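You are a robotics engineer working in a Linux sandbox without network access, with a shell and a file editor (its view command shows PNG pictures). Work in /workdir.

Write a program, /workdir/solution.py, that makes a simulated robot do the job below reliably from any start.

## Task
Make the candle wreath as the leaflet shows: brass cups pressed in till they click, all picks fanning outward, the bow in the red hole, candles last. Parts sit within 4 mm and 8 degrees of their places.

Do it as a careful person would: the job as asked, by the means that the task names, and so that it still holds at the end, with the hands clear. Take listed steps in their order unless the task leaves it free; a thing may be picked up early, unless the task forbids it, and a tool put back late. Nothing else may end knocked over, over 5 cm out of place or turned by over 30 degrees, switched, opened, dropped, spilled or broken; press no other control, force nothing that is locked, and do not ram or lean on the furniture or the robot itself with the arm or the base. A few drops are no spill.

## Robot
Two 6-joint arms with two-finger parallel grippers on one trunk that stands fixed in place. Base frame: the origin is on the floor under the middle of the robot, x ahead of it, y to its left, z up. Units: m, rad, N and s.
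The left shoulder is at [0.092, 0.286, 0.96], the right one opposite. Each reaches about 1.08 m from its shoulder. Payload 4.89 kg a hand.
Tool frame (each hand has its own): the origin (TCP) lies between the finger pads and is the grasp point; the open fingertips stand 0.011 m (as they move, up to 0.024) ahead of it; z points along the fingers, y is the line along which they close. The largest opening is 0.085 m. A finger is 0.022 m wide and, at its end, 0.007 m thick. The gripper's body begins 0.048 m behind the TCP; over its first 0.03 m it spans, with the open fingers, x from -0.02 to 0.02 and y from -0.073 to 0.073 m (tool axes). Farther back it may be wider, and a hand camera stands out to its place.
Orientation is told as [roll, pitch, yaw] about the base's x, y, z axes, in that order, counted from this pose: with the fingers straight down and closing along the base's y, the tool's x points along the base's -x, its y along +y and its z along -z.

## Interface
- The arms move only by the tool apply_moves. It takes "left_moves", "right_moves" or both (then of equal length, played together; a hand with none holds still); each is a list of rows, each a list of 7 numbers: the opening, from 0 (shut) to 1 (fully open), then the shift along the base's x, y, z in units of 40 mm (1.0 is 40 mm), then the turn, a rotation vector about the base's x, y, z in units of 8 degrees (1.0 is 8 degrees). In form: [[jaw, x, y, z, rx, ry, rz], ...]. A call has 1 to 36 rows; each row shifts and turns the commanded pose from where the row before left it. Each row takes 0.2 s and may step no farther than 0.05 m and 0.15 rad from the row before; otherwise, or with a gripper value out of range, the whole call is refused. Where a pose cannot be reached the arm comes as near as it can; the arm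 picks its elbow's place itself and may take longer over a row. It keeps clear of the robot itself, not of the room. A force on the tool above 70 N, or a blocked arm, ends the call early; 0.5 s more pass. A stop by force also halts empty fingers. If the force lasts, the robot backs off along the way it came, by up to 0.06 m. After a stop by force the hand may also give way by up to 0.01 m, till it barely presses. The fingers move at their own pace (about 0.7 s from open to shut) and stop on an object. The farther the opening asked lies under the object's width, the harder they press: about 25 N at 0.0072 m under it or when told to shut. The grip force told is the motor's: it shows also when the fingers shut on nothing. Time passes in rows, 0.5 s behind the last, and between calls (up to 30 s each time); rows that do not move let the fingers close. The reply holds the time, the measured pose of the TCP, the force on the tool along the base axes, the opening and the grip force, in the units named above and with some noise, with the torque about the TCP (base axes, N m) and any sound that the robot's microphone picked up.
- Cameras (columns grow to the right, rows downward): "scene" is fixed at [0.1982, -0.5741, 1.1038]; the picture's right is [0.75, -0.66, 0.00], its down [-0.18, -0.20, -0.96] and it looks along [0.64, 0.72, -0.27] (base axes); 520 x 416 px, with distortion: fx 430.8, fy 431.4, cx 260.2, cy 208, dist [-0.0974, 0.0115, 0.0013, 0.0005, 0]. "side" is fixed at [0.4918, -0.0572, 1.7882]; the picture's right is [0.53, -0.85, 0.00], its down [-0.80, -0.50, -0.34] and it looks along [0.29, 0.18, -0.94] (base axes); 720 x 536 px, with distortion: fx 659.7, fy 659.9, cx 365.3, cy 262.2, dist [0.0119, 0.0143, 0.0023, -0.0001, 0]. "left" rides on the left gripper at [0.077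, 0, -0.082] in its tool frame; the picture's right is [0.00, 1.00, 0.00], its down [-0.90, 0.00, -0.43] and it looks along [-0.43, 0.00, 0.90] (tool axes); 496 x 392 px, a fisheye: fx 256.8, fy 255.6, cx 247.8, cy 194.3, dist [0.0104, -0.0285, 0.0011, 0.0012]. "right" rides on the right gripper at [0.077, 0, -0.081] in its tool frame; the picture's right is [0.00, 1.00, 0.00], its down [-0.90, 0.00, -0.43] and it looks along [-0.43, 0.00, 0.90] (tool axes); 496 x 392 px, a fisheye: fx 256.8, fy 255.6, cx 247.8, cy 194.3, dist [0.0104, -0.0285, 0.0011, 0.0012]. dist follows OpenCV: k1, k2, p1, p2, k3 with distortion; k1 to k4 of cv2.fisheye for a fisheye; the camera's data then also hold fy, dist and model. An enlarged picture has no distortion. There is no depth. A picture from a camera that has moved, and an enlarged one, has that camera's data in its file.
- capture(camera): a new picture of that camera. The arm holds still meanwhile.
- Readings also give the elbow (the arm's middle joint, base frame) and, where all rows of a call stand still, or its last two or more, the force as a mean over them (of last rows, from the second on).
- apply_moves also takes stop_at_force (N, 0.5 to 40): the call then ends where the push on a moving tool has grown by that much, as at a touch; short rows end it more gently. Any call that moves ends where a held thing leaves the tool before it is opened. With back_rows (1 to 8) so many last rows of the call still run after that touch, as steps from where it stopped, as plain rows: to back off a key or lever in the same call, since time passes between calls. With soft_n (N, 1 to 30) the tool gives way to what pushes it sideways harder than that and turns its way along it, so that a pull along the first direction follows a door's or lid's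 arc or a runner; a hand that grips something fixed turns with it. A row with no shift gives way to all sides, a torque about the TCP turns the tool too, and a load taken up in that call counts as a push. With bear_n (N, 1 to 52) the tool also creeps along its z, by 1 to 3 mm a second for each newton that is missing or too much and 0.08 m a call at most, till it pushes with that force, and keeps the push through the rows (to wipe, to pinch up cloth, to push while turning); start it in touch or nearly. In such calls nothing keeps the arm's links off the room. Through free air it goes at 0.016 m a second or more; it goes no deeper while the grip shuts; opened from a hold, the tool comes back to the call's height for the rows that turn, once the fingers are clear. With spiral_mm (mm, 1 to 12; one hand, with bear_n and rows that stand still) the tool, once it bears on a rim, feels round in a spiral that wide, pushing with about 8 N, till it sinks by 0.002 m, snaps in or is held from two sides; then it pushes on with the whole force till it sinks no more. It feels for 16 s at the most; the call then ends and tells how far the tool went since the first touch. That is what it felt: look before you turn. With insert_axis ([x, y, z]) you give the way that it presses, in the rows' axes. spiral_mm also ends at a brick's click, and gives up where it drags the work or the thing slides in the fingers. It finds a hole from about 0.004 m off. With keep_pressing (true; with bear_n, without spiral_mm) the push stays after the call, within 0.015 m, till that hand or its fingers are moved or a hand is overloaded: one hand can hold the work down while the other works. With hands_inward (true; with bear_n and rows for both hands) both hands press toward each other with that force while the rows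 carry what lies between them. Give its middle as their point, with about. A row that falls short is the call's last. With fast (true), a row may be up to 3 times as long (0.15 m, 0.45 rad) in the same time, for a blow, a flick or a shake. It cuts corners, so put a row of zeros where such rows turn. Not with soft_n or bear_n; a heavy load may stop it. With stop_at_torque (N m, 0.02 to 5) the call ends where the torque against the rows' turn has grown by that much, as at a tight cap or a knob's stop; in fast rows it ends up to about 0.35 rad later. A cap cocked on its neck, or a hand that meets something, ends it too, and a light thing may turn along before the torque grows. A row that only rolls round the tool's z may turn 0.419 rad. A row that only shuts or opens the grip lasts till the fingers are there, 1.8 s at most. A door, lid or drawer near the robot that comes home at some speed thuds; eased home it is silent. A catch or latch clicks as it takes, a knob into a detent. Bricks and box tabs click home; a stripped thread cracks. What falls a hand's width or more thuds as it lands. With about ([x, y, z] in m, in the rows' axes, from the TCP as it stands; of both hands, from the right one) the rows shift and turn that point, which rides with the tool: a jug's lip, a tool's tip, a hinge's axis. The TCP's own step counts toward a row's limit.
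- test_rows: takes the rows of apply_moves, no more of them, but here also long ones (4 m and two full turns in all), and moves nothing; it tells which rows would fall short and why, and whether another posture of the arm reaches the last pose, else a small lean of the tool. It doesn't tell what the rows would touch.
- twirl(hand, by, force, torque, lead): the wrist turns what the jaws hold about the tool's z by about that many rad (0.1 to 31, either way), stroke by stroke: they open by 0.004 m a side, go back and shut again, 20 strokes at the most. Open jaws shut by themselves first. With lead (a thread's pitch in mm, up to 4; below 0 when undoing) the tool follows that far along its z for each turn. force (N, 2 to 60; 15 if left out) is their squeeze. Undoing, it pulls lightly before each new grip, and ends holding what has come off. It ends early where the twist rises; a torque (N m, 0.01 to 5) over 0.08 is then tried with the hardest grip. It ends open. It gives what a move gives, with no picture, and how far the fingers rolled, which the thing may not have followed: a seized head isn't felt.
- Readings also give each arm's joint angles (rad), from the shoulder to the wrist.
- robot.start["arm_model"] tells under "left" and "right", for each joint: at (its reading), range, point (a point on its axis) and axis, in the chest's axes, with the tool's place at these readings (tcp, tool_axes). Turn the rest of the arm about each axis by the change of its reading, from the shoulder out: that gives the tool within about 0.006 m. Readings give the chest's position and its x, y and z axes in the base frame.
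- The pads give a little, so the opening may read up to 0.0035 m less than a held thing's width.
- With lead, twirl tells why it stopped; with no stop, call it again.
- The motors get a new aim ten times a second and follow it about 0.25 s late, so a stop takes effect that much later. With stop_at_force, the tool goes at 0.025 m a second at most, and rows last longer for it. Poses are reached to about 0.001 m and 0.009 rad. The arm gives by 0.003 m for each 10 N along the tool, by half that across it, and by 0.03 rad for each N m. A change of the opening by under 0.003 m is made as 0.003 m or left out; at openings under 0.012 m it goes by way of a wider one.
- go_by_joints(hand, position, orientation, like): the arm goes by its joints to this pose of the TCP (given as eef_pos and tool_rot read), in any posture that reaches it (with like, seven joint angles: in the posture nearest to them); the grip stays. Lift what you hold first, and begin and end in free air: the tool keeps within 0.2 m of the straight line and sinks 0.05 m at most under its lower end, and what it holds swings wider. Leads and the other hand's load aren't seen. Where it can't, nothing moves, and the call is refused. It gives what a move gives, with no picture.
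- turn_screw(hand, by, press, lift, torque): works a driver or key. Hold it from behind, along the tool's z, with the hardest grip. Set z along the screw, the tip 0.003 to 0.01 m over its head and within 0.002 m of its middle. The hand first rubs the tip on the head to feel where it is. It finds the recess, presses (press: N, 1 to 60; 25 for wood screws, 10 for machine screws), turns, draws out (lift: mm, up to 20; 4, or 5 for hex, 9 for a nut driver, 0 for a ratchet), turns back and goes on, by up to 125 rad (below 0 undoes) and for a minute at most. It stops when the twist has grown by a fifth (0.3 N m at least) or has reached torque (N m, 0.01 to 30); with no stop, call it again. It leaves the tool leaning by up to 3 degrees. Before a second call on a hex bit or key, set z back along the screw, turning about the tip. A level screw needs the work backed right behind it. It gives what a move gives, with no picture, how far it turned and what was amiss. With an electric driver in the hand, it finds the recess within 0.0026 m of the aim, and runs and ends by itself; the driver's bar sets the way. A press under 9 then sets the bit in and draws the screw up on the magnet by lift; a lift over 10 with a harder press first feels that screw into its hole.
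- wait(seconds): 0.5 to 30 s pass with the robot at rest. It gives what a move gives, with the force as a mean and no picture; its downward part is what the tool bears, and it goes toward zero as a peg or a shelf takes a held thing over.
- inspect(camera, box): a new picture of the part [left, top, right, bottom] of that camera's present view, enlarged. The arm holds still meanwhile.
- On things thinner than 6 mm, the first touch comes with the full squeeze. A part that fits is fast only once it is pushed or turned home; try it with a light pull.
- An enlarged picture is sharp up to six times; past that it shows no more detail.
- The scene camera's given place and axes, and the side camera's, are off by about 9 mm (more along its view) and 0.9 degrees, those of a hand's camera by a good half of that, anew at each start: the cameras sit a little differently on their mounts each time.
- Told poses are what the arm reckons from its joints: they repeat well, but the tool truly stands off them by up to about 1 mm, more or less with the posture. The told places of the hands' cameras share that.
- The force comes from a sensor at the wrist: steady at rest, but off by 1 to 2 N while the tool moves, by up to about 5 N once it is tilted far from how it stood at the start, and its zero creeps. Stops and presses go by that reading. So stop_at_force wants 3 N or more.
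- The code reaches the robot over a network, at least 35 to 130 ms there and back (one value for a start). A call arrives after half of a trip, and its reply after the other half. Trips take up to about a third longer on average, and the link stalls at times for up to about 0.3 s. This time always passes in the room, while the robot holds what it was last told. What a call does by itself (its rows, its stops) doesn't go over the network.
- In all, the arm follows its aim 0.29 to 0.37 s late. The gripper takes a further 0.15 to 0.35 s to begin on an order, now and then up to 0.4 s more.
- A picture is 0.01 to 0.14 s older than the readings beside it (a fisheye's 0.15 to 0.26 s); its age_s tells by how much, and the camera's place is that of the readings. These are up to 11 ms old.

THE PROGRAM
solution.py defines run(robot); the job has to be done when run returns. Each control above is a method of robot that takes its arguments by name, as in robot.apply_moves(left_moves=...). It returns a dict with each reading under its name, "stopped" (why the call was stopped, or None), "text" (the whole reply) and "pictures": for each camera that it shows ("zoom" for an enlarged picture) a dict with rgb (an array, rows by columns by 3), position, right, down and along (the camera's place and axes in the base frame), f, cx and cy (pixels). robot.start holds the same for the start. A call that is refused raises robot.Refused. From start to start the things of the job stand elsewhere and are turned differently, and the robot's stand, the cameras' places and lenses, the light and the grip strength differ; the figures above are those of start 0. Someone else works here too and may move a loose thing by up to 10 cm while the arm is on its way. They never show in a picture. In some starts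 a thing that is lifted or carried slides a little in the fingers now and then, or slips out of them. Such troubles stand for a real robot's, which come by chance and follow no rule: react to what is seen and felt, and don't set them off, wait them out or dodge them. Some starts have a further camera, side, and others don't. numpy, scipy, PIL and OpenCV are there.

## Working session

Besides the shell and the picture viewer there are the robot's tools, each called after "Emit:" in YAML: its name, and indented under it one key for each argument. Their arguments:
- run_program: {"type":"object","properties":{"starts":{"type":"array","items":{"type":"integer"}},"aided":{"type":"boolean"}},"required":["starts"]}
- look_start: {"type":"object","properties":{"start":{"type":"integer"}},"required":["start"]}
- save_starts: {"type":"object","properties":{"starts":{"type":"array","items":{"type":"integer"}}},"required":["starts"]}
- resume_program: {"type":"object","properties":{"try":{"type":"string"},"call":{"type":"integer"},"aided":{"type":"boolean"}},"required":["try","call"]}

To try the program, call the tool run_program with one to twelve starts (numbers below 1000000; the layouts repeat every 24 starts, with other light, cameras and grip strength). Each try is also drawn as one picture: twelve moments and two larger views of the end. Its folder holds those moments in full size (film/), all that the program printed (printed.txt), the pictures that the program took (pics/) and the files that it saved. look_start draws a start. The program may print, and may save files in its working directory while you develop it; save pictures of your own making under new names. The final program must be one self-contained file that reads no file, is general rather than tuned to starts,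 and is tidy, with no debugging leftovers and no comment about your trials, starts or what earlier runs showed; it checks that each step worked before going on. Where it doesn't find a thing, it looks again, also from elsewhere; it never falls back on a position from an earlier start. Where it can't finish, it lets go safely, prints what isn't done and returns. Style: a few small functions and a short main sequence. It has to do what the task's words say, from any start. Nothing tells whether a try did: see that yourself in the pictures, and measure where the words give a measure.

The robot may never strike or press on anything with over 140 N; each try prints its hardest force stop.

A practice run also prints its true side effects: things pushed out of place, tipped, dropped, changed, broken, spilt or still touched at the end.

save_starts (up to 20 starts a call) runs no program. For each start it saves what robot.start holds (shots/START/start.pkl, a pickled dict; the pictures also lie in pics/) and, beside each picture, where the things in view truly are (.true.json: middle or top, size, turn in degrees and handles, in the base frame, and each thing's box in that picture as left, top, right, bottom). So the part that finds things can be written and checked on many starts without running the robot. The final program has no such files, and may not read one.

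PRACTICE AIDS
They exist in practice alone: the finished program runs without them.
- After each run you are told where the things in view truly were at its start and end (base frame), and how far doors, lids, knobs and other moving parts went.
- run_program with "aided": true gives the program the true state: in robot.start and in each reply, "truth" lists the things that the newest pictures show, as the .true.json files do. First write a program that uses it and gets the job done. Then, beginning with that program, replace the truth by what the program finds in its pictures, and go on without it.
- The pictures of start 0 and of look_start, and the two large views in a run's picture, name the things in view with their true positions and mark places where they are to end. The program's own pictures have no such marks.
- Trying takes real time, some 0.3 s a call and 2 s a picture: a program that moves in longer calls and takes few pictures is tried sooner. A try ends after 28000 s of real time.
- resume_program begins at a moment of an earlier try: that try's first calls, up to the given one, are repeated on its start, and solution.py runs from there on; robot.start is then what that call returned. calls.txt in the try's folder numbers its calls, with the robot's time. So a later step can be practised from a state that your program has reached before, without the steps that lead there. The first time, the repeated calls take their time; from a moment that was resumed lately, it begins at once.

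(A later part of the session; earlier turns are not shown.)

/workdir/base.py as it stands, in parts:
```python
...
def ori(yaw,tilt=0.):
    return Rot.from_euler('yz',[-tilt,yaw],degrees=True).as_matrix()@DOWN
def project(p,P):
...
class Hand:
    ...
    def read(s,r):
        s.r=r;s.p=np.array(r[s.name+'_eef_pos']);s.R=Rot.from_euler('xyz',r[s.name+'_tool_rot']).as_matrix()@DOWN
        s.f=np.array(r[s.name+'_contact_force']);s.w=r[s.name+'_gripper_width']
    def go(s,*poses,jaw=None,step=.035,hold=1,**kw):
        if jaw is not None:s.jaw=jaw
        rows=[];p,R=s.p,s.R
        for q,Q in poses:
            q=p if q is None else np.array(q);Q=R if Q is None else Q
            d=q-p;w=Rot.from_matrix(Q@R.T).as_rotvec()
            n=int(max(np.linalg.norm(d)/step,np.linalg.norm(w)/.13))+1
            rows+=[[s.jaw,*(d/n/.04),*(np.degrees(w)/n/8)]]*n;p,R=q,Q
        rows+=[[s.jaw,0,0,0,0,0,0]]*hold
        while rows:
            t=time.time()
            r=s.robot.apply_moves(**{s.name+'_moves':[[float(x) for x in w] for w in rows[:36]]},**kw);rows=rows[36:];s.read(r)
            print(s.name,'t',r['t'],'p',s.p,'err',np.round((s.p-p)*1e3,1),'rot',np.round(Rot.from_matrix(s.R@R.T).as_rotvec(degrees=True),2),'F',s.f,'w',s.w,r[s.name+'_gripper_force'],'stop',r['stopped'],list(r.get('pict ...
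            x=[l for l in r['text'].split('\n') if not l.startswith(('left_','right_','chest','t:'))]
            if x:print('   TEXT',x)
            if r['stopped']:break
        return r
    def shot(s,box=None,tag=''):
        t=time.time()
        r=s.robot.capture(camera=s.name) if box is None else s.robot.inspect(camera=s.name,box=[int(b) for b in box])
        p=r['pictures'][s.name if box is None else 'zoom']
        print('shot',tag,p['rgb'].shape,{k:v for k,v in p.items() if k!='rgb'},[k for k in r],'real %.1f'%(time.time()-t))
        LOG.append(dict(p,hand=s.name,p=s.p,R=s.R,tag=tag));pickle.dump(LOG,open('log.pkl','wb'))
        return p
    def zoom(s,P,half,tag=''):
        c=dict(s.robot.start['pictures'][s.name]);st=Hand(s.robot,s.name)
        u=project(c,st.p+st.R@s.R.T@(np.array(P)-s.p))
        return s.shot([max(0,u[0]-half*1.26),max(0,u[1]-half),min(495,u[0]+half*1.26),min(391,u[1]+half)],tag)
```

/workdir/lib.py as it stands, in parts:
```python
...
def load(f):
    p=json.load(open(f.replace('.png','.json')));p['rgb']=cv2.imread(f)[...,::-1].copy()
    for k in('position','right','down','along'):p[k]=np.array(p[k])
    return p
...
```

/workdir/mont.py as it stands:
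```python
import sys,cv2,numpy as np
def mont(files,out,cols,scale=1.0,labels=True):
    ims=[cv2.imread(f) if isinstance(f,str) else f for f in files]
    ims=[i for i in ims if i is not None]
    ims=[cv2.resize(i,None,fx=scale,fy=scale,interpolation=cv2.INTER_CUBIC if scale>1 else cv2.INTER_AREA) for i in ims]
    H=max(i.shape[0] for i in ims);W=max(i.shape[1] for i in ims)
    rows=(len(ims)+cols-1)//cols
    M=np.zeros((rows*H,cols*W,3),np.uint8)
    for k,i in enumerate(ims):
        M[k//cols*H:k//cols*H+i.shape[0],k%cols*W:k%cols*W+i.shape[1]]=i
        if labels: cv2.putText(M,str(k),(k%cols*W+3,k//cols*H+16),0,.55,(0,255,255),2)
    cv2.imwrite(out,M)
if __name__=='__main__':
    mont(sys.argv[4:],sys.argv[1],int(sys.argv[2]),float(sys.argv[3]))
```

View /workdir/v/a.png

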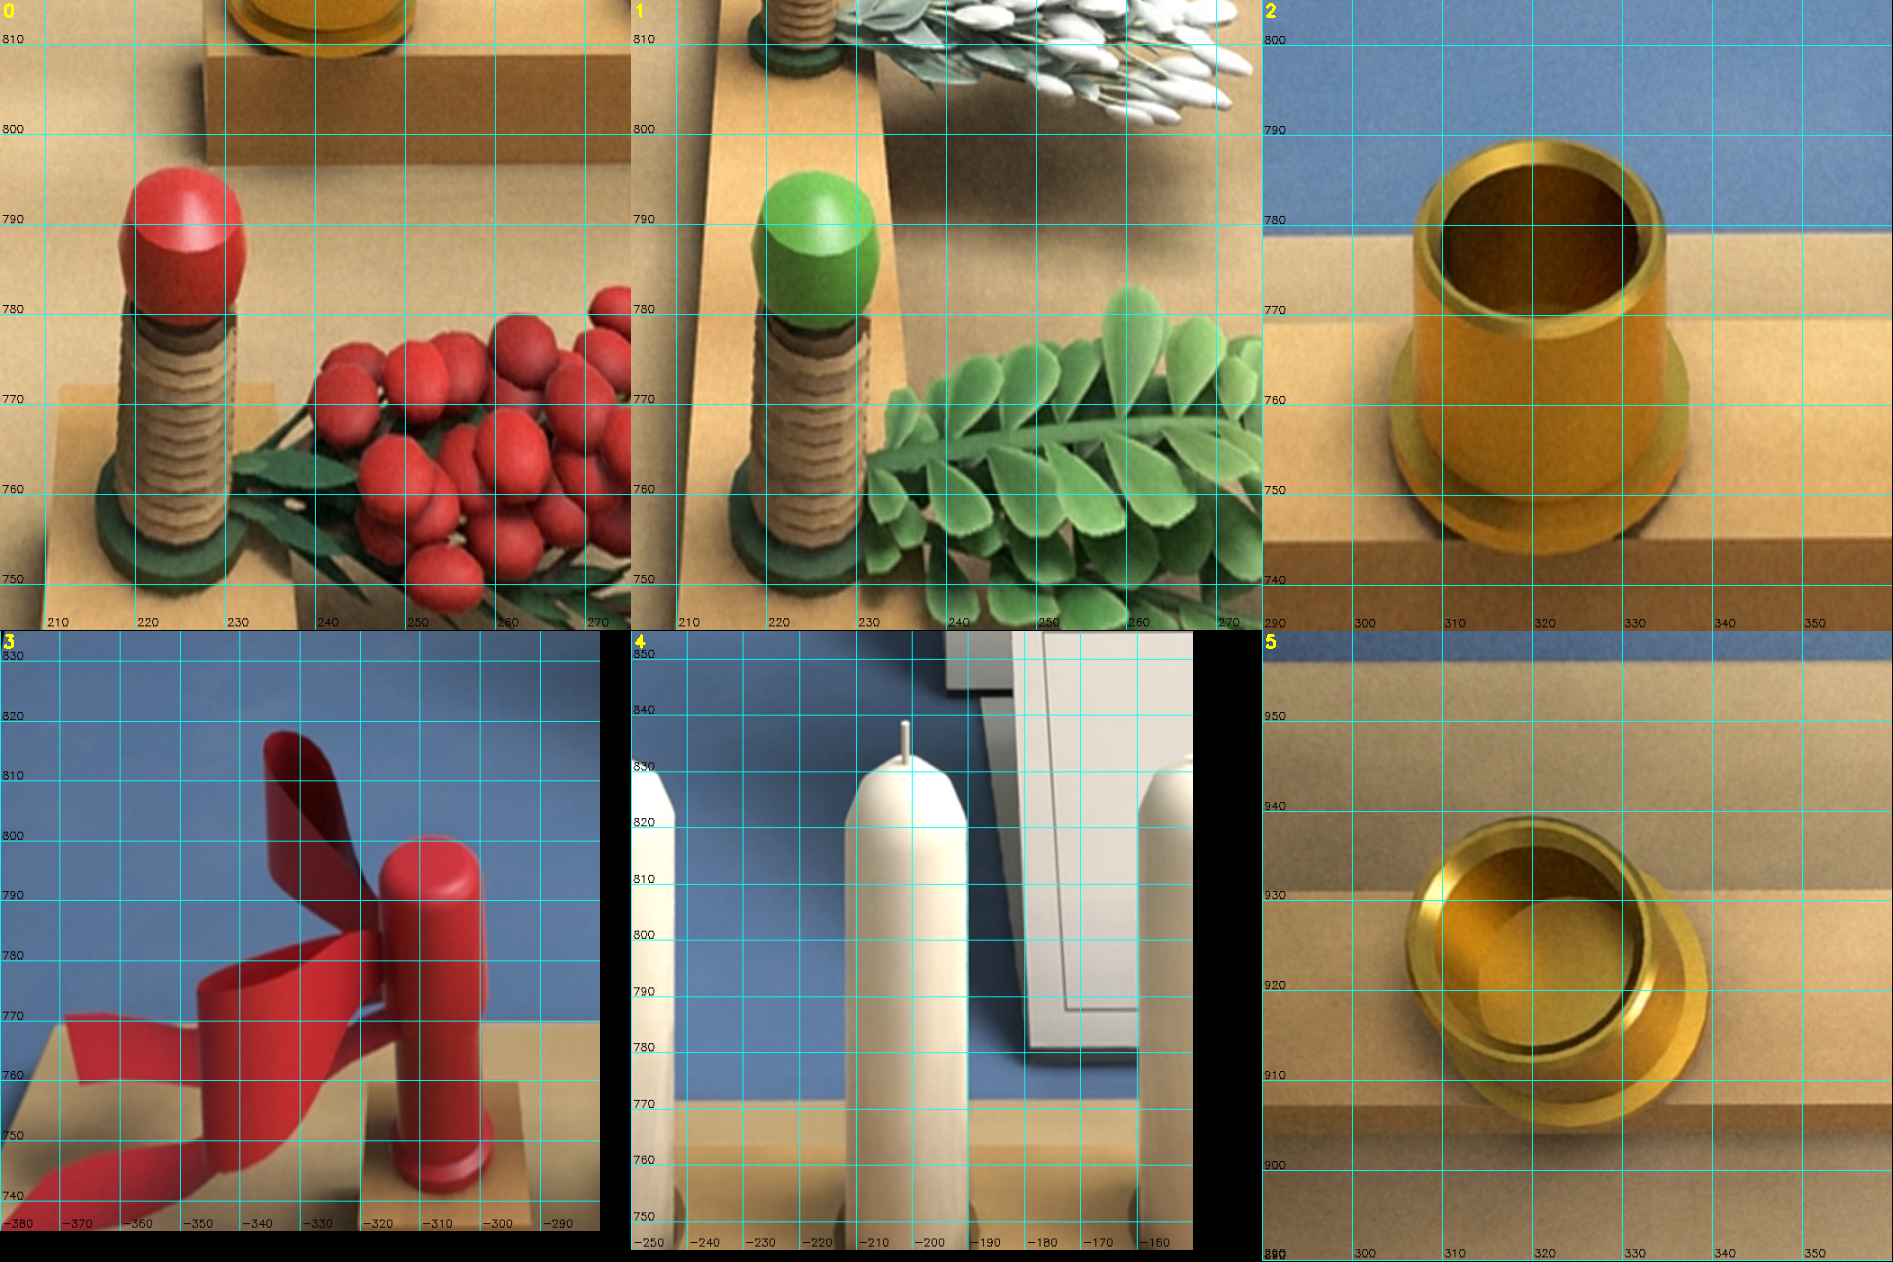

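```bash
cd /workdir; cat > ring.py <<'E'
from scipy.optimize import least_squares
RING_RADIUS=.095
def rays(p,uv):
    uv=np.asarray(uv,float)
    a=(uv[...,0]-p['cx'])/p['f'];b=(uv[...,1]-p['cy'])/p.get('fy',p['f'])
    if p.get('model')=='fisheye':
        r=np.hypot(a,b)+1e-9;t=r.copy()
        for _ in range(8): t=r/np.polyval([*p['dist'][::-1],1],t*t)
        a,b,c=a/r*np.sin(t),b/r*np.sin(t),np.cos(t)
    else: c=np.ones_like(a)
    return a[...,None]*p['right']+b[...,None]*p['down']+c[...,None]*p['along']
def hit(p,uv,z):
    d=rays(p,uv);return p['position']+d*((z-p['position'][2])/d[...,2])[...,None]
def sample(p,P,img=None):
    uv=project(p,P).astype('f');sh=uv.shape[:-1];uv=uv.reshape(-1,sh[-1],2)
    img=p['rgb'].astype('f') if img is None else img
    return cv2.remap(img,uv[...,0],uv[...,1],cv2.INTER_LINEAR).reshape(sh+img.shape[2:])
def circle(n):
    a=np.arange(n)*2*np.pi/n;return np.stack([np.cos(a),np.sin(a),0*a],1)
def holes(r,R=RING_RADIUS):
    return r[:3]+R*Rot.from_euler('z',r[3]).apply(circle(16))
def corr(p,m):
    A=np.stack([p['right'],p['down'],p['along']],1);B=A@Rot.from_rotvec(m[3:6]).as_matrix()
    return dict(p,position=p['position']+A@m[:3],right=B[:,0],down=B[:,1],along=B[:,2])
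def find_ring(p):
    g=np.log(p['rgb'].max(2).astype('f')+20)
    k=np.max([cv2.GaussianBlur(g,(0,0),s*1.8)-cv2.GaussianBlur(g,(0,0),s) for s in (1.2,1.8,2.7,4)],0)
    v,u=np.nonzero((k==cv2.dilate(k,np.ones((7,7))))&(k>.12))
    o=np.argsort(-k[v,u])[:150];d=rays(p,np.stack([u,v],1)[o]);d=d[d[:,2]<-.3]
    q=(d[:,0]+1j*d[:,1])/-d[:,2];turn=np.exp(2j*np.pi*np.arange(16)/16);best=(9,None)
    for a in q:
        c=(q-a*turn[3])/(1-turn[3]);h=RING_RADIUS/(abs(a-c)+1e-9);c=c[(h>.12)&(h<.7)]
        if not len(c):continue
        e=abs((c[:,None]+(a-c)[:,None]*turn)[...,None]-q)/abs(a-c)[:,None,None]
        s=np.exp(-(e.min(2)/.08)**2).sum(1);i=s.argmax()
        if s[i]>best[0]:
            ok=e[i].min(1)<.1;best=s[i],np.linalg.lstsq(np.stack([turn*0+1,turn],1)[ok],q[e[i].argmin(1)[ok]],rcond=None)[0]
    if best[1] is None:return None
    c,a=best[1];h=RING_RADIUS/abs(a);r=np.array([*(p['position']+h*np.array([c.real,c.imag,-1])),np.angle(a)])
    col=np.median(sample(p,holes(r)[:,None]+.0095*circle(16)),1)
    s=[col[i,0]-2*col[i,1]+sum(col[(i+j)%16,1] for j in(3,8,13))/3 for i in range(16)]
    r[3]+=np.argmax(s)*np.pi/8
    return r
def hole_centre(p,P,reach=.003):
    g=cv2.GaussianBlur(p['rgb'].max(2).astype('f'),(0,0),.7);C=circle(32);P=np.array(P)
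    s=np.arange(-reach,reach+1e-6,.0005);G=P+np.stack([*np.meshgrid(s,s),np.zeros((len(s),)*2)],-1).reshape(-1,3)
    P=G[(sample(p,G[:,None]+.0067*C,g)-sample(p,G[:,None]+.0043*C,g)).mean(1).argmax()]
    r=np.arange(.004,.007,.0001)
    for _ in range(2):
        d=np.gradient(sample(p,P+r[:,None]*C[:,None],g),axis=1).clip(0)**4+1e-9;e=d@r/d.sum(1)
        s=np.linalg.lstsq(C+[0,0,1],e,rcond=None)[0];P=P+[s[0],s[1],0]
    ok=np.std(e-(C+[0,0,1])@s)<.0003 and abs(s[2]-.0055)<.0006
    return P if ok else None
def calibrate(views,ring,freeR=False):
    x=np.r_[ring,np.zeros(6),RING_RADIUS]
    for reach in(.009,.002):
        obs=[]
        for p in views:
            q=corr(p,x[4:10])
            D=[(i,hole_centre(q,P,reach)) for i,P in enumerate(holes(x[:4],x[10]))];D=[d for d in D if d[1] is not None]
            obs.append((p,[d[0] for d in D],project(q,[d[1] for d in D])))
        f=lambda x:np.concatenate([(project(corr(p,x[4:10]),holes(x[:4],x[10])[i])-o).ravel() for p,i,o in obs]+[x[4:10]/[.003,.003,.003,.008,.008,.008],[(x[10]-RING_RADIUS)*(1 if freeR else 1e6)]])
        s=least_squares(f,x,loss='soft_l1',f_scale=.5);x=s.x
    print('calib',x.round(4).tolist(),np.std(s.fun).round(3),[len(o[1]) for o in obs])
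    return x[:4],x[4:10]
E
cat > e2.py <<'E'
def look(h,yaw,tilt,P,dist):
    Q=ori(yaw,tilt);cam=Q@np.array([.077,0,-.082]);al=Q@np.array([-.33,0,.94])
    h.go((np.array(P)-al*dist-cam,Q))
def cal(h,sg):
    h.go(([.66,.05*sg,1.08],ori(0)))
    ring=find_ring(h.shot(tag='find'));print('ring',ring);V=[]
    for yaw,tilt,d in((-20*sg,30,.24),(-110*sg,0,.27),(70*sg,0,.27),(0,-10,.35)):
        look(h,yaw,tilt,ring[:3],d);V.append(h.zoom(ring[:3],30/d,'ring'))
    calibrate(V,ring,True)
    ring,h.m=calibrate(V,ring);return ring
U=np.array([0,0,1.])
def settle(h,P,Q):
    for i in range(2):h.go((P,Q))
def run(robot):
    L,R=Hand(robot,'left'),Hand(robot,'right')
    R.go(([.5,-.45,1.05],None))
    ring=cal(L,1);H=holes(ring);Z=Rot.from_euler('z',ring[3]-np.pi).as_matrix()
    def at(x,y,z):return ring[:3]+Z@[x,y,z]
    for name,S,gh,w,k,y1,y2,tilt in(('cup',at(.125,.2958,-.008),.018,.042,13,0,-20,15),('pick',at(.035,.1985,-.008),.031,.028,12,60,60,10)):
        Q=ori(y1,tilt);off=U*gh-Q[:,2]*.012
        L.go((S+off+U*.09,Q),jaw=w/.085)
        L.zoom(S+U*.02,60,'src')
        L.go((S+off+U*.03,Q));settle(L,S+off,Q)
        L.go(jaw=0,hold=1);L.go(hold=2);L.shot([180,170,320,310],'held')
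        for i in range(4):L.go((L.p+U*.004,None))
        L.go((L.p+U*.07,None));L.shot([180,170,320,310],'held')
        Q=ori(y2,tilt);off=U*gh-Q[:,2]*.012
        L.go((H[k]+off+U*.08,Q));L.go((H[k]+off+U*.045,Q));L.shot([180,150,320,290],'held')
        robot.inspect(camera='scene',box=list(map(int,np.r_[project(robot.start['pictures']['scene'],H[k]+U*.04)-[45,36],project(robot.start['pictures']['scene'],H[k]+U*.04)+[45,36]])))
        settle(L,H[k]+off+U*.018,Q)
        for z in np.arange(.014,-.013,-.002):
            L.go((H[k]+off+U*z,Q),hold=2)
            if abs(L.f[2])>35:break
        L.go((H[k]+off,Q),hold=2)
        L.go(jaw=w/.085,hold=1);L.go((L.p+U*.08,None));L.zoom(H[k],70,'done')
    L.go(([.5,.45,1.05],ori(0)))
    ring=cal(R,-1);H=holes(ring);Z=Rot.from_euler('z',ring[3]-np.pi).as_matrix()
    S=at(.125,-.174,-.024);gh=.07;w=.036;Q=ori(20,25);off=U*gh-Q[:,2]*.012;k=13
    R.go((S+off+U*.09,Q),jaw=w/.085);R.zoom(S+U*.06,70,'src');R.go((S+off+U*.03,Q));settle(R,S+off,Q)
    R.go(jaw=0);R.go(hold=2);R.shot([180,120,320,310],'held')
    for i in range(5):R.go((R.p+U*.004,None))
    R.go((R.p+U*.08,None));R.go((H[k]+off+U*.08,Q));R.go((H[k]+off+U*.045,Q));R.shot([180,120,320,310],'held')
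    settle(R,H[k]+off+U*.026,Q)
    for z in np.arange(.022,-.013,-.002):
        R.go((H[k]+off+U*z,Q),hold=2)
        if abs(R.f[2])>30:break
    R.go(jaw=w/.085,hold=1);R.go((R.p+U*.08,None));R.zoom(H[k]+U*.04,90,'done')
E
python3 - <<'E'
s=open('/workdir/base.py').read()
s=s.replace("'chest','t:'))]","'chest','t:')) and 'joints allow' not in l]")
s=s.replace("print('shot',tag,p['rgb'].shape,{k:v for k,v in p.items() if k!='rgb'},[k for k in r],'real %.1f'%(time.time()-t))","print('shot',tag)")
s=s.replace("print(s.name,'t',r['t'],'p',s.p,","print(s.name[0],r['t'],s.p,").replace(",list(r.get('pictures',{})),'real %.1f'%(time.time()-t))",")")
open('/workdir/base.py','w').write(s)
E
cat base.py ring.py e2.py > solution.py
cat > t7.py <<'E'
from solution import *
L=pickle.load(open('runs/005_start3/log.pkl','rb'))
for p in L[:8]:t=time.time();print(find_ring(p),time.time()-t)
calibrate(L[1:8:2],find_ring(L[0]))
for s in range(24):
    d=pickle.load(open(f'shots/{s}/start.pkl','rb'))
    print(s,{k:(None if (r:=find_ring(p)) is None else r.round(3).tolist()) for k,p in d['pictures'].items() if k!='scene'})
E
python3 t7.py
```

```text
[0.8015244  0.0280677  0.76584139 3.14472261] 0.036040544509887695
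[0.80183296 0.02861561 0.76548957 3.14647222] 0.09417510032653809
[0.80128489 0.0240685  0.76530278 3.14610436] 0.032904624938964844
[0.80188062 0.02445569 0.76583318 3.14700821] 0.07266402244567871
[0.79903549 0.02892379 0.76512743 3.14093796] 0.030338048934936523
[0.79884595 0.02956859 0.76492095 3.14483719] 0.07389283180236816
[0.8013361  0.02680861 0.76631178 3.14285283] 0.0210874080657959
[0.8014566  0.0275923  0.76678182 3.14692409] 0.04075980186462402
calib [0.799, 0.0258, 0.7648, 3.139, -0.0026, -0.0028, 0.0003, 0.0016, 0.002, 0.0053, 0.095] 0.279 [16, 16, 16, 16]
0 {'right': None, 'left': None, 'side': None}
1 {'right': [0.804, 0.067, 0.766, 3.137], 'left': [0.798, 0.072, 0.764, 3.141], 'side': None}
2 {'right': [0.806, -0.021, 0.762, 3.146], 'left': None, 'side': None}
3 {'right': None, 'left': None, 'side': None}
4 {'right': [0.794, 0.123, 0.766, -3.129], 'left': None, 'side': None}
5 {'right': None, 'left': [0.794, 0.08, 0.762, 3.127], 'side': None}
6 {'right': [0.804, -0.027, 0.772, -3.139], 'left': None, 'side': None}
7 {'right': None, 'left': [0.792, 0.029, 0.761, 3.14], 'side': None}
8 {'right': None, 'left': [0.796, 0.073, 0.771, -3.137], 'side': None}
9 {'right': None, 'left': None, 'side': None}
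10 {'right': None, 'left': None, 'side': None}
11 {'right': [0.804, 0.023, 0.764, -3.138], 'left': None, 'side': None}
12 {'right': None, 'left': [0.802, 0.018, 0.754, 3.123], 'side': None}
13 {'right': None, 'left': [0.799, 0.022, 0.766, 3.147], 'side': None}
14 {'right': None, 'left': [0.804, 0.021, 0.763, 3.132], 'side': None}
15 {'right': None, 'left': [0.802, 0.021, 0.753, 3.143], 'side': None}
16 {'right': None, 'left': None, 'side': None}
17 {'right': None, 'left': [0.798, 0.016, 0.767, 3.129], 'side': None}
18 {'right': None, 'left': [0.818, 0.02, 0.757, 3.149], 'side': None}
19 {'right': [0.798, 0.025, 0.768, 3.141], 'left': [0.794, 0.02, 0.764, -3.137], 'side': None}
20 {'right': [0.796, 0.027, 0.769, 3.155], 'left': [0.79, 0.029, 0.776, 3.147], 'side': None}
21 {'right': [0.799, 0.022, 0.755, 3.129], 'left': [0.81, 0.028, 0.763, 3.144], 'side': None}
22 {'right': [0.796, 0.028, 0.763, 3.144], 'left': [0.796, 0.025, 0.767, 3.141], 'side': None}
23 {'right': [0.789, 0.026, 0.768, 3.138], 'left': None, 'side': None}
```

Emit:
run_program:
  starts: [3]

```text
start 3: the program ran to its end; ended at 170 s after 133 calls; force stops 0; side effects: none; picture: runs/006_start3/film.png
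truly, at the start (base frame, m): dinner candle middle [0.925, -0.149, 0.79], turned -90.0 degrees; dinner candle middle [0.925, -0.2, 0.79], turned -90.0 degrees; dinner candle middle [0.925, -0.251, 0.79], turned -90.0 degrees; willow pick middle [0.835, 0.376, 0.769], turned 90.0 degrees; willow pick middle [0.833, -0.325, 0.769], turned -90.0 degrees; willow pick middle [0.671, 0.375, 0.769], turned 90.0 degrees; bud pick middle [0.67, -0.326, 0.769], turned -90.0 degrees; bud pick middle [0.67, -0.205, 0.769], turned -90.0 degrees; bud pick middle [0.752, 0.255, 0.769], turned 90.0 degrees; fern pick middle [0.752, -0.206, 0.769], turned -90.0 degrees; fern pick middle [0.752, -0.325, 0.769], turned -90.0 degrees; fern pick middle [0.67, 0.256, 0.769], turned 90.0 degrees; berry pick middle [0.833, -0.206, 0.769], turned -90.0 degrees; berry pick middle [0.753, 0.376, 0.769], turned 90.0 degrees; berry pick middle [0.835, 0.256, 0.769], turned 90.0 degrees; bow pick middle [0.925, -0.336, 0.777], turned -90.0 degrees
truly, at the end (base frame, m): dinner candle middle [0.764, 0.113, 0.818], turned -90.0 degrees; dinner candle middle [0.925, -0.2, 0.79], turned -90.0 degrees; dinner candle middle [0.925, -0.251, 0.79], turned -90.0 degrees; willow pick middle [0.834, 0.376, 0.769], turned 90.0 degrees; willow pick middle [0.833, -0.325, 0.769], turned -90.0 degrees; willow pick middle [0.671, 0.376, 0.769], turned 90.0 degrees; bud pick middle [0.67, -0.325, 0.769], turned -90.0 degrees; bud pick middle [0.67, -0.205, 0.769], turned -90.0 degrees; bud pick middle [0.752, 0.256, 0.769], turned 90.0 degrees; fern pick middle [0.752, -0.205, 0.769], turned -90.0 degrees; fern pick middle [0.752, -0.325, 0.769], turned -90.0 degrees; fern pick middle [0.67, 0.256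, 0.769], turned 90.0 degrees; berry pick middle [0.833, -0.205, 0.769], turned -90.0 degrees; berry pick middle [0.753, 0.376, 0.769], turned 90.0 degrees; berry pick middle [0.799, 0.154, 0.773], turned 92.0 degrees; bow pick middle [0.925, -0.336, 0.777], turned -90.0 degrees
208 39.8 stop None
r 144.3 [0.7583 0.1111 0.9257] err [0.5 0.3 0.3] rot [ 0.13  0.25 -0.19] F [-0.5  0.7 -2.1] w 0.0208 40.1 stop None
r 145.6 [0.7572 0.1107 0.8901] err [-0.6 -0.1 -0.3] rot [-0.11 -0.14 -0.25] F [-0.1  1.  -1.6] w 0.0208 39.9 stop None
shot held
r 146.7 [0.758  0.1103 0.8718] err [ 0.2 -0.5  0.4] rot [-0.11 -0.14  0.21] F [-0.4  0.1 -1.7] w 0.0208 40.1 stop None
r 147.8 [0.7584 0.1111 0.8718] err [0.6 0.3 0.4] rot [0.13 0.25 0.26] F [-0.9  1.1 -2. ] w 0.0208 40.2 stop None
r 149.0 [0.757  0.1107 0.8674] err [-0.8 -0.1 -0. ] rot [ 0.36 -0.4  -0.19] F [ 0.2  1.3 -1.8] w 0.0208 39.7 stop None
r 150.3 [0.7579 0.1102 0.8653] err [ 0.1 -0.6 -0.1] rot [-0.11 -0.14 -0.25] F [ 0.2  1.  -1.5] w 0.0208 40.5 stop None
r 151.6 [0.7584 0.1113 0.8634] err [ 0.6  0.5 -0. ] rot [0.18 0.27 0.35] F [ 0.   1.  -0.5] w 0.0208 39.7 stop None
r 152.8 [0.7582 0.111  0.8617] err [0.4 0.2 0.3] rot [-0.21 -0.18 -0.24] F [ 0.2  2.9 -0.4] w 0.0208 39.9 stop None
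r 154.1 [0.7578 0.1109 0.859 ] err [ 0.   0.1 -0.4] rot [ 0.22 -0.14  0.3 ] F [ 3.1  2.6 -0.2] w 0.0208 39.8 stop None
r 155.3 [0.7579 0.1105 0.8572] err [ 0.1 -0.3 -0.2] rot [ 0.21 -0.27 -0.24] F [ 2.1  4.  -0.3] w 0.0208 40.1 stop None
r 156.6 [0.7582 0.1113 0.8559] err [0.4 0.5 0.5] rot [-0.3   0.22 -0.33] F [2.4 2.8 0.1] w 0.0208 39.8 stop None
r 157.9 [0.7574 0.1104 0.8533] err [-0.4 -0.4 -0.1] rot [ 0.28 -0.    0.35] F [3.8 2.9 0. ] w 0.0208 39.6 stop None
r 159.1 [0.7578 0.1109 0.8511] err [ 0.   0.1 -0.3] rot [-0.39  0.3   0.39] F [ 1.5  3.1 -0.6] w 0.0208 39.9 stop None
r 160.4 [0.7577 0.1106 0.849 ] err [-0.1 -0.2 -0.4] rot [-0.01  0.02 -0.29] F [0.8 3.7 0.3] w 0.0208 39.8 stop None
r 161.6 [0.7575 0.111  0.849 ] err [-0.3  0.2  1.6] rot [-0.21 -0.18 -0.35] F [1.7 2.  2. ] w 0.0208 39.6 stop None
r 162.9 [0.7577 0.1108 0.8488] err [-0.1  0.   3.4] rot [-0.01  0.02  0.17] F [-0.1  0.1  8.6] w 0.0208 40.3 stop None
r 164.2 [0.7578 0.1109 0.8486] err [0.  0.1 5.2] rot [ 0.13 -0.05  0.27] F [-1.4 -0.3 16.7] w 0.0208 39.3 stop None
r 165.4 [0.7582 0.1112 0.8487] err [0.4 0.4 7.3] rot [ 0.17 -0.16 -0.36] F [-2.8 -1.1 27. ] w 0.0208 39.8 stop None
r 166.7 [0.7581 0.111  0.8484] err [0.3 0.2 9. ] rot [ 0.55 -1.06  0.07] F [-1.5  0.  41.1] w 0.0208 39.5 stop None
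r 168.8 [0.758  0.1108 0.8487] err [-0.1 -0.2  0.3] rot [ 0.04 -0.11 -0.  ] F [-0.7  0.4 -1.7] w 0.0364 0.0 stop None
r 170.2 [0.7568 0.1104 0.9024] err [ -1.2  -0.4 -26.3] rot [-0.85  1.58 -0.01] F [-0.4  0.8 -1.8] w 0.0364 0.2 stop None
shot done
```

```bash
cd /workdir; d=$(ls -d runs/* | tail -1); cut -c1-260 $d/printed.txt; cat > sh.py <<'E'
import sys,pickle,glob
from mont import mont
d=sorted(glob.glob('runs/*'))[-1] if sys.argv[1]=='last' else glob.glob('runs/%s*'%sys.argv[1])[0]
L=pickle.load(open(d+'/log.pkl','rb'))
I=[l['rgb'][...,::-1].copy() for l in L if len(sys.argv)<3 or l['tag'] in sys.argv[2].split(',')]
mont(I,'v/a.png',4 if len(I)<=16 else 6,1 if len(I)<=16 else .65)
E
python3 sh.py last src,held,done
```

```text
r 2.2 [ 0.4997 -0.4498  1.0501] err [-0.3  0.2  0.1] rot [0. 0. 0.] F [-0.4  0.1  0. ] w 0.0852 0.0 stop None
l 4.5 [0.6599 0.0503 1.0799] err [-0.1  0.3 -0.1] rot [0.11 0.   0.  ] F [ 0.  -0.3  0. ] w 0.0852 0.2 stop None
shot find
ring [0.80135427 0.02629055 0.7668678  3.14258545]
l 6.7 [0.7313 0.0514 0.8907] err [-0.8 -0.1  0.6] rot [ 0.12  0.05 -0.23] F [0.5 0.8 0.8] w 0.0852 0.1 stop None
shot ring
l 10.2 [0.8053 0.0377 0.9383] err [-0.2  0.  -0.4] rot [0.1  0.27 0.11] F [-0.4  0.2 -0.3] w 0.0852 0.1 stop None
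shot ring
l 16.2 [0.7985 0.0148 0.9386] err [ 1.3 -0.1 -0.1] rot [0.03 0.42 0.42] F [ 0.2 -0.8  0. ] w 0.0852 0.1 stop None
shot ring
l 18.9 [0.8035 0.0248 1.0043] err [ -2.8  -1.5 -12.5] rot [ 0.74 -1.86 10.39] F [ 0.  -0.1 -0.3] w 0.0852 0.1 stop None
   TEXT ['left hand out of reach, approached as far as the arm can: row 9 (row 9: joint 3 at its end (1 is at the shoulder); short by 0.005 m and 0.07 rad)']
shot ring
calib [0.7989, 0.0258, 0.766, 3.1388, -0.0026, -0.0018, 0.0014, 0.0041, 0.0021, 0.0055, 0.0942] 0.202 [16, 16, 16, 16]
calib [0.7989, 0.0258, 0.7658, 3.1388, -0.0026, -0.0018, -0.0007, 0.0037, 0.0021, 0.0054, 0.095] 0.225 [16, 16, 16, 16]
l 23.7 [0.9217 0.3214 0.8777] err [0.1 0.2 0.3] rot [-0.17  0.22 -0.16] F [-0.3  0.3  0.3] w 0.0424 0.1 stop None
shot src
l 25.3 [0.9214 0.3207 0.8168] err [-0.2 -0.5 -0.6] rot [ 0.22 -0.13  0.29] F [0.  0.1 0.4] w 0.0424 0.0 stop None
l 26.4 [0.9218 0.3212 0.7873] err [ 0.2 -0.  -0.1] rot [-0.17  0.1  -0.16] F [ 0.6 -0.4  0.2] w 0.0424 0.1 stop None
l 27.4 [0.9217 0.3211 0.7874] err [ 0.1 -0.1  0. ] rot [ 0.17 -0.13 -0.18] F [ 0.3 -0.1  0.3] w 0.0424 0.0 stop None
l 29.3 [0.9215 0.3207 0.7879] err [-0.2 -0.4  0.5] rot [-0.17  0.06  0.01] F [-0.2 -3.   1.3] w 0.028 39.4 stop None
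l 30.4 [0.9215 0.3207 0.7879] err [0. 0. 0.] rot [0. 0. 0.] F [ 0.1 -2.6  1.4] w 0.028 39.9 stop None
shot held
l 31.5 [0.9215 0.3205 0.79  ] err [ 0.  -0.2 -1.9] rot [0.   0.06 0.  ] F [-0.7 -3.  -0.8] w 0.028 39.6 stop None
l 32.5 [0.922  0.3206 0.7954] err [0.5 0.1 1.4] rot [0. 0. 0.] F [ 0.1 -3.  -0.8] w 0.028 39.8 stop None
l 33.6 [0.9209 0.3208 0.7993] err [-1.1  0.2 -0.1] rot [ 0.28 -0.12  0.02] F [ 0.5  0.  -0.4] w 0.028 40.1 stop None
l 34.6 [0.921  0.321  0.8031] err [ 0.1  0.2 -0.2] rot [-0.11  0.   -0.03] F [-0.2  0.  -0.3] w 0.028 39.7 stop None
l 35.9 [0.9212 0.3209 0.8736] err [ 0.2 -0.1  0.5] rot [0. 0. 0.] F [-0.4 -0.3 -0.6] w 0.028 39.6 stop None
shot held
l 38.4 [0.7596 0.1147 0.8751] err [-0.3 -0.  -0.3] rot [-0.06 -0.17  0.29] F [0.2 0.3 0.2] w 0.028 39.4 stop None
l 39.5 [0.7601 0.115  0.8401] err [ 0.2  0.3 -0.3] rot [ 0.07  0.2  -0.11] F [-0.2 -0.1 -0.1] w 0.028 39.7 stop None
shot held
l 40.7 [0.7602 0.1145 0.8138] err [ 0.3 -0.2  0.4] rot [-0.13 -0.03 -0.14] F [-0.1 -0.3  0.2] w 0.028 39.7 stop None
l 41.8 [0.7601 0.1145 0.8137] err [ 0.2 -0.2  0.3] rot [-0.13 -0.03 -0.14] F [ 0.2 -0.2 -0.3] w 0.028 40.1 stop None
l 43.0 [0.7591 0.115  0.8089] err [-0.8  0.3 -0.5] rot [-0.09 -0.1   0.39] F [ 0.  -0.3  0.4] w 0.028 40.1 stop None
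l 44.3 [0.76   0.1144 0.8079] err [ 0.1 -0.3  0.5] rot [ 0.13  0.37 -0.11] F [ 0.4 -0.5  0.2] w 0.028 39.8 stop None
l 45.5 [0.7605 0.1145 0.805 ] err [ 0.6 -0.2 -0.4] rot [-0.15 -0.08 -0.14] F [ 0.2  0.  -0.4] w 0.028 40.2 stop None
l 46.8 [0.76   0.1142 0.8047] err [ 0.1 -0.5  1.3] rot [ 0.04 -0.21  0.21] F [ 1.4 -3.7  2.7] w 0.028 39.6 stop None
l 48.0 [0.7599 0.1143 0.8031] err [ 0.  -0.4  1.7] rot [-0.15 -0.08 -0.31] F [ 1.3 -3.5  6.2] w 0.028 40.0 stop None
l 49.3 [0.7598 0.1141 0.8   ] err [-0.1 -0.6  0.6] rot [ 0.15 -0.07  0.16] F [ 0.9 -4.3  5.6] w 0.028 39.5 stop None
l 50.6 [0.76   0.1143 0.7991] err [ 0.1 -0.4  1.7] rot [-0.27 -0.1  -0.06] F [ 1.3 -6.4  9.1] w 0.028 39.9 stop None
l 51.8 [0.7601 0.1142 0.7978] err [ 0.2 -0.5  2.4] rot [-0.27 -0.1  -0.06] F [ 0.2 -6.4 13.2] w 0.028 40.4 stop None
l 53.1 [0.7601 0.1141 0.7938] err [ 0.2 -0.6  0.4] rot [-0.07  0.13  0.26] F [-0.9 -8.  14.7] w 0.028 39.6 stop None
   TEXT ['heard: snap']
l 54.3 [0.76   0.1141 0.7938] err [ 0.1 -0.6  2.4] rot [-0.02 -0.06  0.  ] F [ 0.6 -9.1 18.1] w 0.028 39.9 stop None
l 55.6 [0.76   0.1142 0.7938] err [ 0.1 -0.5  4.4] rot [-0.1  -0.1  -0.13] F [ -3.1 -10.5  27.5] w 0.028 39.7 stop None
l 56.9 [0.7599 0.1143 0.7937] err [ 0.  -0.4  6.3] rot [-0.28 -0.46 -0.14] F [ -3.4 -10.9  38.4] w 0.028 40.0 stop None
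l 58.1 [0.7601 0.1142 0.7937] err [ 0.2 -0.5 -1.7] rot [ 0.06 -0.16  0.15] F [ -3.  -11.   34.4] w 0.028 40.0 stop None
l 60.2 [0.7601 0.1141 0.7938] err [ 0.  -0.1  0.1] rot [-0.1   0.04 -0.03] F [0.2 0.5 0.6] w 0.0416 0.1 stop None
l 61.6 [0.7591 0.1195 0.8548] err [ -1.    5.4 -19. ] rot [ 1.22  1.08 -0.03] F [0.4 0.  0.2] w 0.0416 0.1 stop None
shot done
l 64.8 [0.834  0.2234 0.8907] err [0.6 1.  0.1] rot [-0.03  0.02  0.1 ] F [-0.3 -0.9 -0.3] w 0.0276 0.0 stop None
shot src
l 66.1 [0.8332 0.2223 0.8304] err [-0.2 -0.1 -0.2] rot [-0.03  0.02  0.1 ] F [-0.6  0.3  0.7] w 0.0276 0.1 stop None
l 67.2 [0.8333 0.2223 0.8009] err [-0.1 -0.1  0.3] rot [-0.03  0.02  0.1 ] F [ 0.  -0.5  0. ] w 0.0276 0.1 stop None
l 68.2 [0.8333 0.2223 0.801 ] err [-0.1 -0.1  0.4] rot [-0.03  0.02  0.1 ] F [0.1 0.  0. ] w 0.0276 0.0 stop None
l 69.5 [0.8332 0.2222 0.8001] err [-0.1 -0.1 -0.9] rot [0. 0. 0.] F [-0.2  0.1 -0.1] w 0.014 39.6 stop None
l 70.5 [0.8332 0.2222 0.8001] err [0. 0. 0.] rot [0. 0. 0.] F [-0.1 -0.2 -0.1] w 0.014 39.7 stop None
shot held
l 71.7 [0.8334 0.2221 0.8044] err [ 0.2 -0.1  0.3] rot [0. 0. 0.] F [ 0.  -0.1 -0.7] w 0.014 39.9 stop None
l 72.8 [0.8333 0.2223 0.8083] err [-0.1  0.2 -0.1] rot [0. 0. 0.] F [-0.4 -0.2 -0.3] w 0.014 39.9 stop None
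l 73.8 [0.8335 0.2222 0.8125] err [ 0.2 -0.1  0.2] rot [0. 0. 0.] F [-0.4 -0.9 -0.5] w 0.014 39.5 stop None
l 74.9 [0.8334 0.2221 0.8164] err [-0.1 -0.1 -0.1] rot [-0.05  0.03  0.  ] F [-0.1 -0.3 -0.5] w 0.014 39.4 stop None
l 76.3 [0.8334 0.2222 0.8868] err [0.  0.1 0.4] rot [0. 0. 0.] F [-0.6 -0.3 -0.4] w 0.014 39.9 stop None
shot held
l 78.1 [0.7981 0.1197 0.8874] err [-0.   0.7 -1.2] rot [ 0.07 -0.04 -0.41] F [-0.6 -0.5  0.2] w 0.014 40.3 stop None
l 79.2 [0.7976 0.1189 0.8545] err [-0.5 -0.1  0.9] rot [ 0.07 -0.04  0.1 ] F [-0.4  0.   0.3] w 0.014 39.7 stop None
shot held
l 80.3 [0.7987 0.1184 0.8263] err [ 0.6 -0.6 -0.3] rot [ 0.07 -0.04  0.1 ] F [-0.1 -0.3  0.1] w 0.014 40.2 stop None
l 81.4 [0.7978 0.1189 0.8265] err [-0.3 -0.1 -0.1] rot [ 0.07 -0.04  0.1 ] F [ 0.5 -0.4 -0.5] w 0.014 39.7 stop None
l 82.7 [0.7979 0.1189 0.8227] err [-0.2 -0.1  0.1] rot [ 0.07 -0.04  0.1 ] F [ 0.2 -0.4 -0.3] w 0.014 39.8 stop None
l 83.9 [0.7983 0.1195 0.821 ] err [0.2 0.5 0.4] rot [-0.38  0.09 -0.43] F [-0.4 -0.2 -0.2] w 0.014 39.8 stop None
l 85.2 [0.7981 0.1189 0.8187] err [-0.  -0.1  0.1] rot [ 0.07 -0.04  0.1 ] F [-0.3 -0.6  0. ] w 0.014 39.8 stop None
l 86.4 [0.7982 0.1189 0.8164] err [ 0.1 -0.1 -0.2] rot [ 0.02 -0.14  0.08] F [ 0.2 -0.3  1.3] w 0.014 40.0 stop None
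l 87.7 [0.7988 0.1191 0.8143] err [ 0.7  0.1 -0.3] rot [ 0.09 -0.25  0.07] F [ 1.8  0.9 -0.3] w 0.014 39.3 stop None
l 89.0 [0.7986 0.1187 0.813 ] err [ 0.5 -0.3  0.4] rot [ 0.02 -0.01  0.1 ] F [3.4 0.5 0.6] w 0.014 39.6 stop None
l 90.2 [0.7985 0.1191 0.8104] err [ 0.4  0.1 -0.2] rot [-0.08  0.04  0.1 ] F [ 3.1 -0.4  0.5] w 0.014 40.3 stop None
l 91.5 [0.7979 0.1187 0.8096] err [-0.2 -0.3  1. ] rot [ 0.07 -0.04 -0.41] F [ 5.5 -1.   1.1] w 0.014 39.8 stop None
l 92.7 [0.7983 0.1191 0.8059] err [ 0.2  0.1 -0.7] rot [-0.22  0.26  0.12] F [ 3.8 -0.1  0.7] w 0.014 40.2 stop None
l 94.0 [0.7979 0.1188 0.8058] err [-0.2 -0.2  1.2] rot [ 0.24 -0.33  0.07] F [ 3.3 -1.4  4.2] w 0.014 39.5 stop None
l 95.2 [0.7983 0.1189 0.8058] err [ 0.2 -0.1  3.2] rot [0.01 0.19 0.02] F [ 0.9  0.1 10.1] w 0.014 39.6 stop None
l 96.5 [0.7981 0.1187 0.8057] err [-0.  -0.3  5.1] rot [ 0.02 -0.01 -0.01] F [ 1.2 -0.8 18.5] w 0.014 39.2 stop None
l 97.8 [0.7981 0.1182 0.8042] err [-0.  -0.8  5.6] rot [-0.03 -0.11  0.08] F [-1.2 -0.1 29.5] w 0.014 40.4 stop None
l 99.1 [0.7983 0.1184 0.7985] err [ 0.2 -0.6  1.9] rot [-0.03 -0.11 -0.03] F [-3.1  0.7 33.1] w 0.014 39.7 stop None
l 100.4 [0.7981 0.1187 0.7985] err [ -0.   -0.3 -10.1] rot [-0.26 -0.05 -0.04] F [ 4.  -3.3 14.9] w 0.014 40.2 stop None
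l 102.5 [0.7981 0.1186 0.7985] err [ 0.  -0.1  0. ] rot [ 0.1  -0.06  0.  ] F [-0.3  0.2  0.1] w 0.0284 0.0 stop None
l 103.9 [0.7963 0.121  0.8715] err [-1.8  2.4 -7. ] rot [0.21 0.59 0.05] F [ 0.5  0.  -0.5] w 0.0284 0.0 stop None
shot done
l 107.7 [0.4995 0.45   1.05  ] err [-0.5  0.   0. ] rot [-0.   -0.11 -0.17] F [ 0.3 -0.4  0. ] w 0.0284 0.1 stop None
r 111.1 [ 0.6597 -0.0492  1.0798] err [-0.3  0.8 -0.2] rot [0.   0.11 0.  ] F [0.1 0.4 0.1] w 0.0852 0.1 stop None
shot find
ring [0.79285952 0.02477161 0.7614123  3.14449119]
r 113.5 [ 7.235e-01 -8.000e-04  8.851e-01] err [-0.1 -0.4  0.4] rot [ 0.24  0.06 -0.15] F [-0.5  1.2 -1.7] w 0.0852 0.0 stop None
shot ring
r 117.0 [0.7974 0.0132 0.9325] err [ 0.4 -0.2 -0.7] rot [0.07 0.15 0.24] F [-0.2  0.2 -0.3] w 0.0852 0.0 stop None
shot ring
r 120.4 [0.7937 0.0253 0.9333] err [  5.  -10.8   0.1] rot [-1.100e-01  6.000e-02 -9.238e+01] F [-0.6  0.7 -0.6] w 0.0852 0.0 stop None
   TEXT ['right hand out of reach, approached as far as the arm can: row 13 (row 13: joint 6 at its end (1 is at the shoulder); short by 0.0 m and 0.105 rad)']
shot ring
r 121.3 [0.7937 0.0253 0.9334] err [ -4.1   0.5 -77.9] rot [ -14.33   -2.21 -161.91] F [-0.6  0.9 -0.5] w 0.0852 0.0 stop None
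   TEXT ['right hand out of reach, approached as far as the arm can: row 1 (row 1: joint 6 at its end (1 is at the shoulder); short by 0.003 m and 0.122 rad)']
shot ring
calib [0.7994, 0.0249, 0.7641, 3.1432, -0.0028, 0.0002, -0.0011, -0.0134, 0.0061, 0.0019, 0.0962] 0.331 [13, 15, 14, 14]
calib [0.7992, 0.0249, 0.7645, 3.1454, -0.003, 0.0003, 0.0016, -0.0123, 0.0072, -0.0001, 0.095] 0.349 [11, 15, 14, 14]
r 129.1 [ 0.9205 -0.1498  0.9118] err [0.4 0.6 0.4] rot [-0.01  0.02  0.28] F [-0.2  1.  -1.5] w 0.0368 0.1 stop None
shot src
r 130.4 [ 0.9204 -0.1498  0.851 ] err [ 0.3  0.6 -0.4] rot [-0.1  -0.02 -0.11] F [ 0.1  0.6 -1.3] w 0.0368 0.2 stop None
r 131.4 [ 0.9197 -0.1508  0.8219] err [-0.4 -0.4  0.5] rot [-0.1  -0.02 -0.11] F [-0.5  0.7 -1.1] w 0.0368 0.0 stop None
r 132.5 [ 0.9202 -0.1499  0.821 ] err [ 0.1  0.5 -0.4] rot [-0.1  -0.02  0.35] F [-0.8  1.6 -0.1] w 0.0368 0.0 stop None
r 133.8 [ 0.9202 -0.1499  0.821 ] err [0. 0. 0.] rot [0. 0. 0.] F [-0.5  1.4 -0.6] w 0.0208 39.4 stop None
r 134.8 [ 0.9202 -0.1499  0.821 ] err [0. 0. 0.] rot [0. 0. 0.] F [-0.5  1.6 -0.8] w 0.0208 39.3 stop None
shot held
r 136.0 [ 0.92   -0.1498  0.825 ] err [-0.2  0.1  0. ] rot [0. 0. 0.] F [-1.1  1.  -1.6] w 0.0208 40.1 stop None
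r 137.1 [ 0.92   -0.1499  0.8287] err [ 0.  -0.1 -0.3] rot [0. 0. 0.] F [-0.3  0.5 -2.4] w 0.0208 39.3 stop None
r 138.1 [ 0.9202 -0.1499  0.8327] err [0.2 0.  0. ] rot [0. 0. 0.] F [-0.4  1.4 -2.3] w 0.0208 39.5 stop None
r 139.2 [ 0.92   -0.1498  0.8365] err [-0.2  0.1 -0.2] rot [0. 0. 0.] F [ 0.   0.9 -2. ] w 0.0208 39.9 stop None
r 140.2 [ 0.9202 -0.1498  0.8405] err [0.2 0.  0. ] rot [0. 0. 0.] F [-0.3  0.8 -1.8] w 0.0208 39.9 stop None
r 141.7 [ 0.9202 -0.1506  0.9212] err [ 0.  -0.8  0.7] rot [0. 0. 0.] F [-0.2  1.5 -1.7] w 0.0208 39.8 stop None
r 144.3 [0.7583 0.1111 0.9257] err [0.5 0.3 0.3] rot [ 0.13  0.25 -0.19] F [-0.5  0.7 -2.1] w 0.0208 40.1 stop None
r 145.6 [0.7572 0.1107 0.8901] err [-0.6 -0.1 -0.3] rot [-0.11 -0.14 -0.25] F [-0.1  1.  -1.6] w 0.0208 39.9 stop None
shot held
r 146.7 [0.758  0.1103 0.8718] err [ 0.2 -0.5  0.4] rot [-0.11 -0.14  0.21] F [-0.4  0.1 -1.7] w 0.0208 40.1 stop None
r 147.8 [0.7584 0.1111 0.8718] err [0.6 0.3 0.4] rot [0.13 0.25 0.26] F [-0.9  1.1 -2. ] w 0.0208 40.2 stop None
r 149.0 [0.757  0.1107 0.8674] err [-0.8 -0.1 -0. ] rot [ 0.36 -0.4  -0.19] F [ 0.2  1.3 -1.8] w 0.0208 39.7 stop None
r 150.3 [0.7579 0.1102 0.8653] err [ 0.1 -0.6 -0.1] rot [-0.11 -0.14 -0.25] F [ 0.2  1.  -1.5] w 0.0208 40.5 stop None
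r 151.6 [0.7584 0.1113 0.8634] err [ 0.6  0.5 -0. ] rot [0.18 0.27 0.35] F [ 0.   1.  -0.5] w 0.0208 39.7 stop None
r 152.8 [0.7582 0.111  0.8617] err [0.4 0.2 0.3] rot [-0.21 -0.18 -0.24] F [ 0.2  2.9 -0.4] w 0.0208 39.9 stop None
r 154.1 [0.7578 0.1109 0.859 ] err [ 0.   0.1 -0.4] rot [ 0.22 -0.14  0.3 ] F [ 3.1  2.6 -0.2] w 0.0208 39.8 stop None
r 155.3 [0.7579 0.1105 0.8572] err [ 0.1 -0.3 -0.2] rot [ 0.21 -0.27 -0.24] F [ 2.1  4.  -0.3] w 0.0208 40.1 stop None
r 156.6 [0.7582 0.1113 0.8559] err [0.4 0.5 0.5] rot [-0.3   0.22 -0.33] F [2.4 2.8 0.1] w 0.0208 39.8 stop None
r 157.9 [0.7574 0.1104 0.8533] err [-0.4 -0.4 -0.1] rot [ 0.28 -0.    0.35] F [3.8 2.9 0. ] w 0.0208 39.6 stop None
r 159.1 [0.7578 0.1109 0.8511] err [ 0.   0.1 -0.3] rot [-0.39  0.3   0.39] F [ 1.5  3.1 -0.6] w 0.0208 39.9 stop None
r 160.4 [0.7577 0.1106 0.849 ] err [-0.1 -0.2 -0.4] rot [-0.01  0.02 -0.29] F [0.8 3.7 0.3] w 0.0208 39.8 stop None
r 161.6 [0.7575 0.111  0.849 ] err [-0.3  0.2  1.6] rot [-0.21 -0.18 -0.35] F [1.7 2.  2. ] w 0.0208 39.6 stop None
r 162.9 [0.7577 0.1108 0.8488] err [-0.1  0.   3.4] rot [-0.01  0.02  0.17] F [-0.1  0.1  8.6] w 0.0208 40.3 stop None
r 164.2 [0.7578 0.1109 0.8486] err [0.  0.1 5.2] rot [ 0.13 -0.05  0.27] F [-1.4 -0.3 16.7] w 0.0208 39.3 stop None
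r 165.4 [0.7582 0.1112 0.8487] err [0.4 0.4 7.3] rot [ 0.17 -0.16 -0.36] F [-2.8 -1.1 27. ] w 0.0208 39.8 stop None
r 166.7 [0.7581 0.111  0.8484] err [0.3 0.2 9. ] rot [ 0.55 -1.06  0.07] F [-1.5  0.  41.1] w 0.0208 39.5 stop None
r 168.8 [0.758  0.1108 0.8487] err [-0.1 -0.2  0.3] rot [ 0.04 -0.11 -0.  ] F [-0.7  0.4 -1.7] w 0.0364 0.0 stop None
r 170.2 [0.7568 0.1104 0.9024] err [ -1.2  -0.4 -26.3] rot [-0.85  1.58 -0.01] F [-0.4  0.8 -1.8] w 0.0364 0.2 stop None
shot done
```

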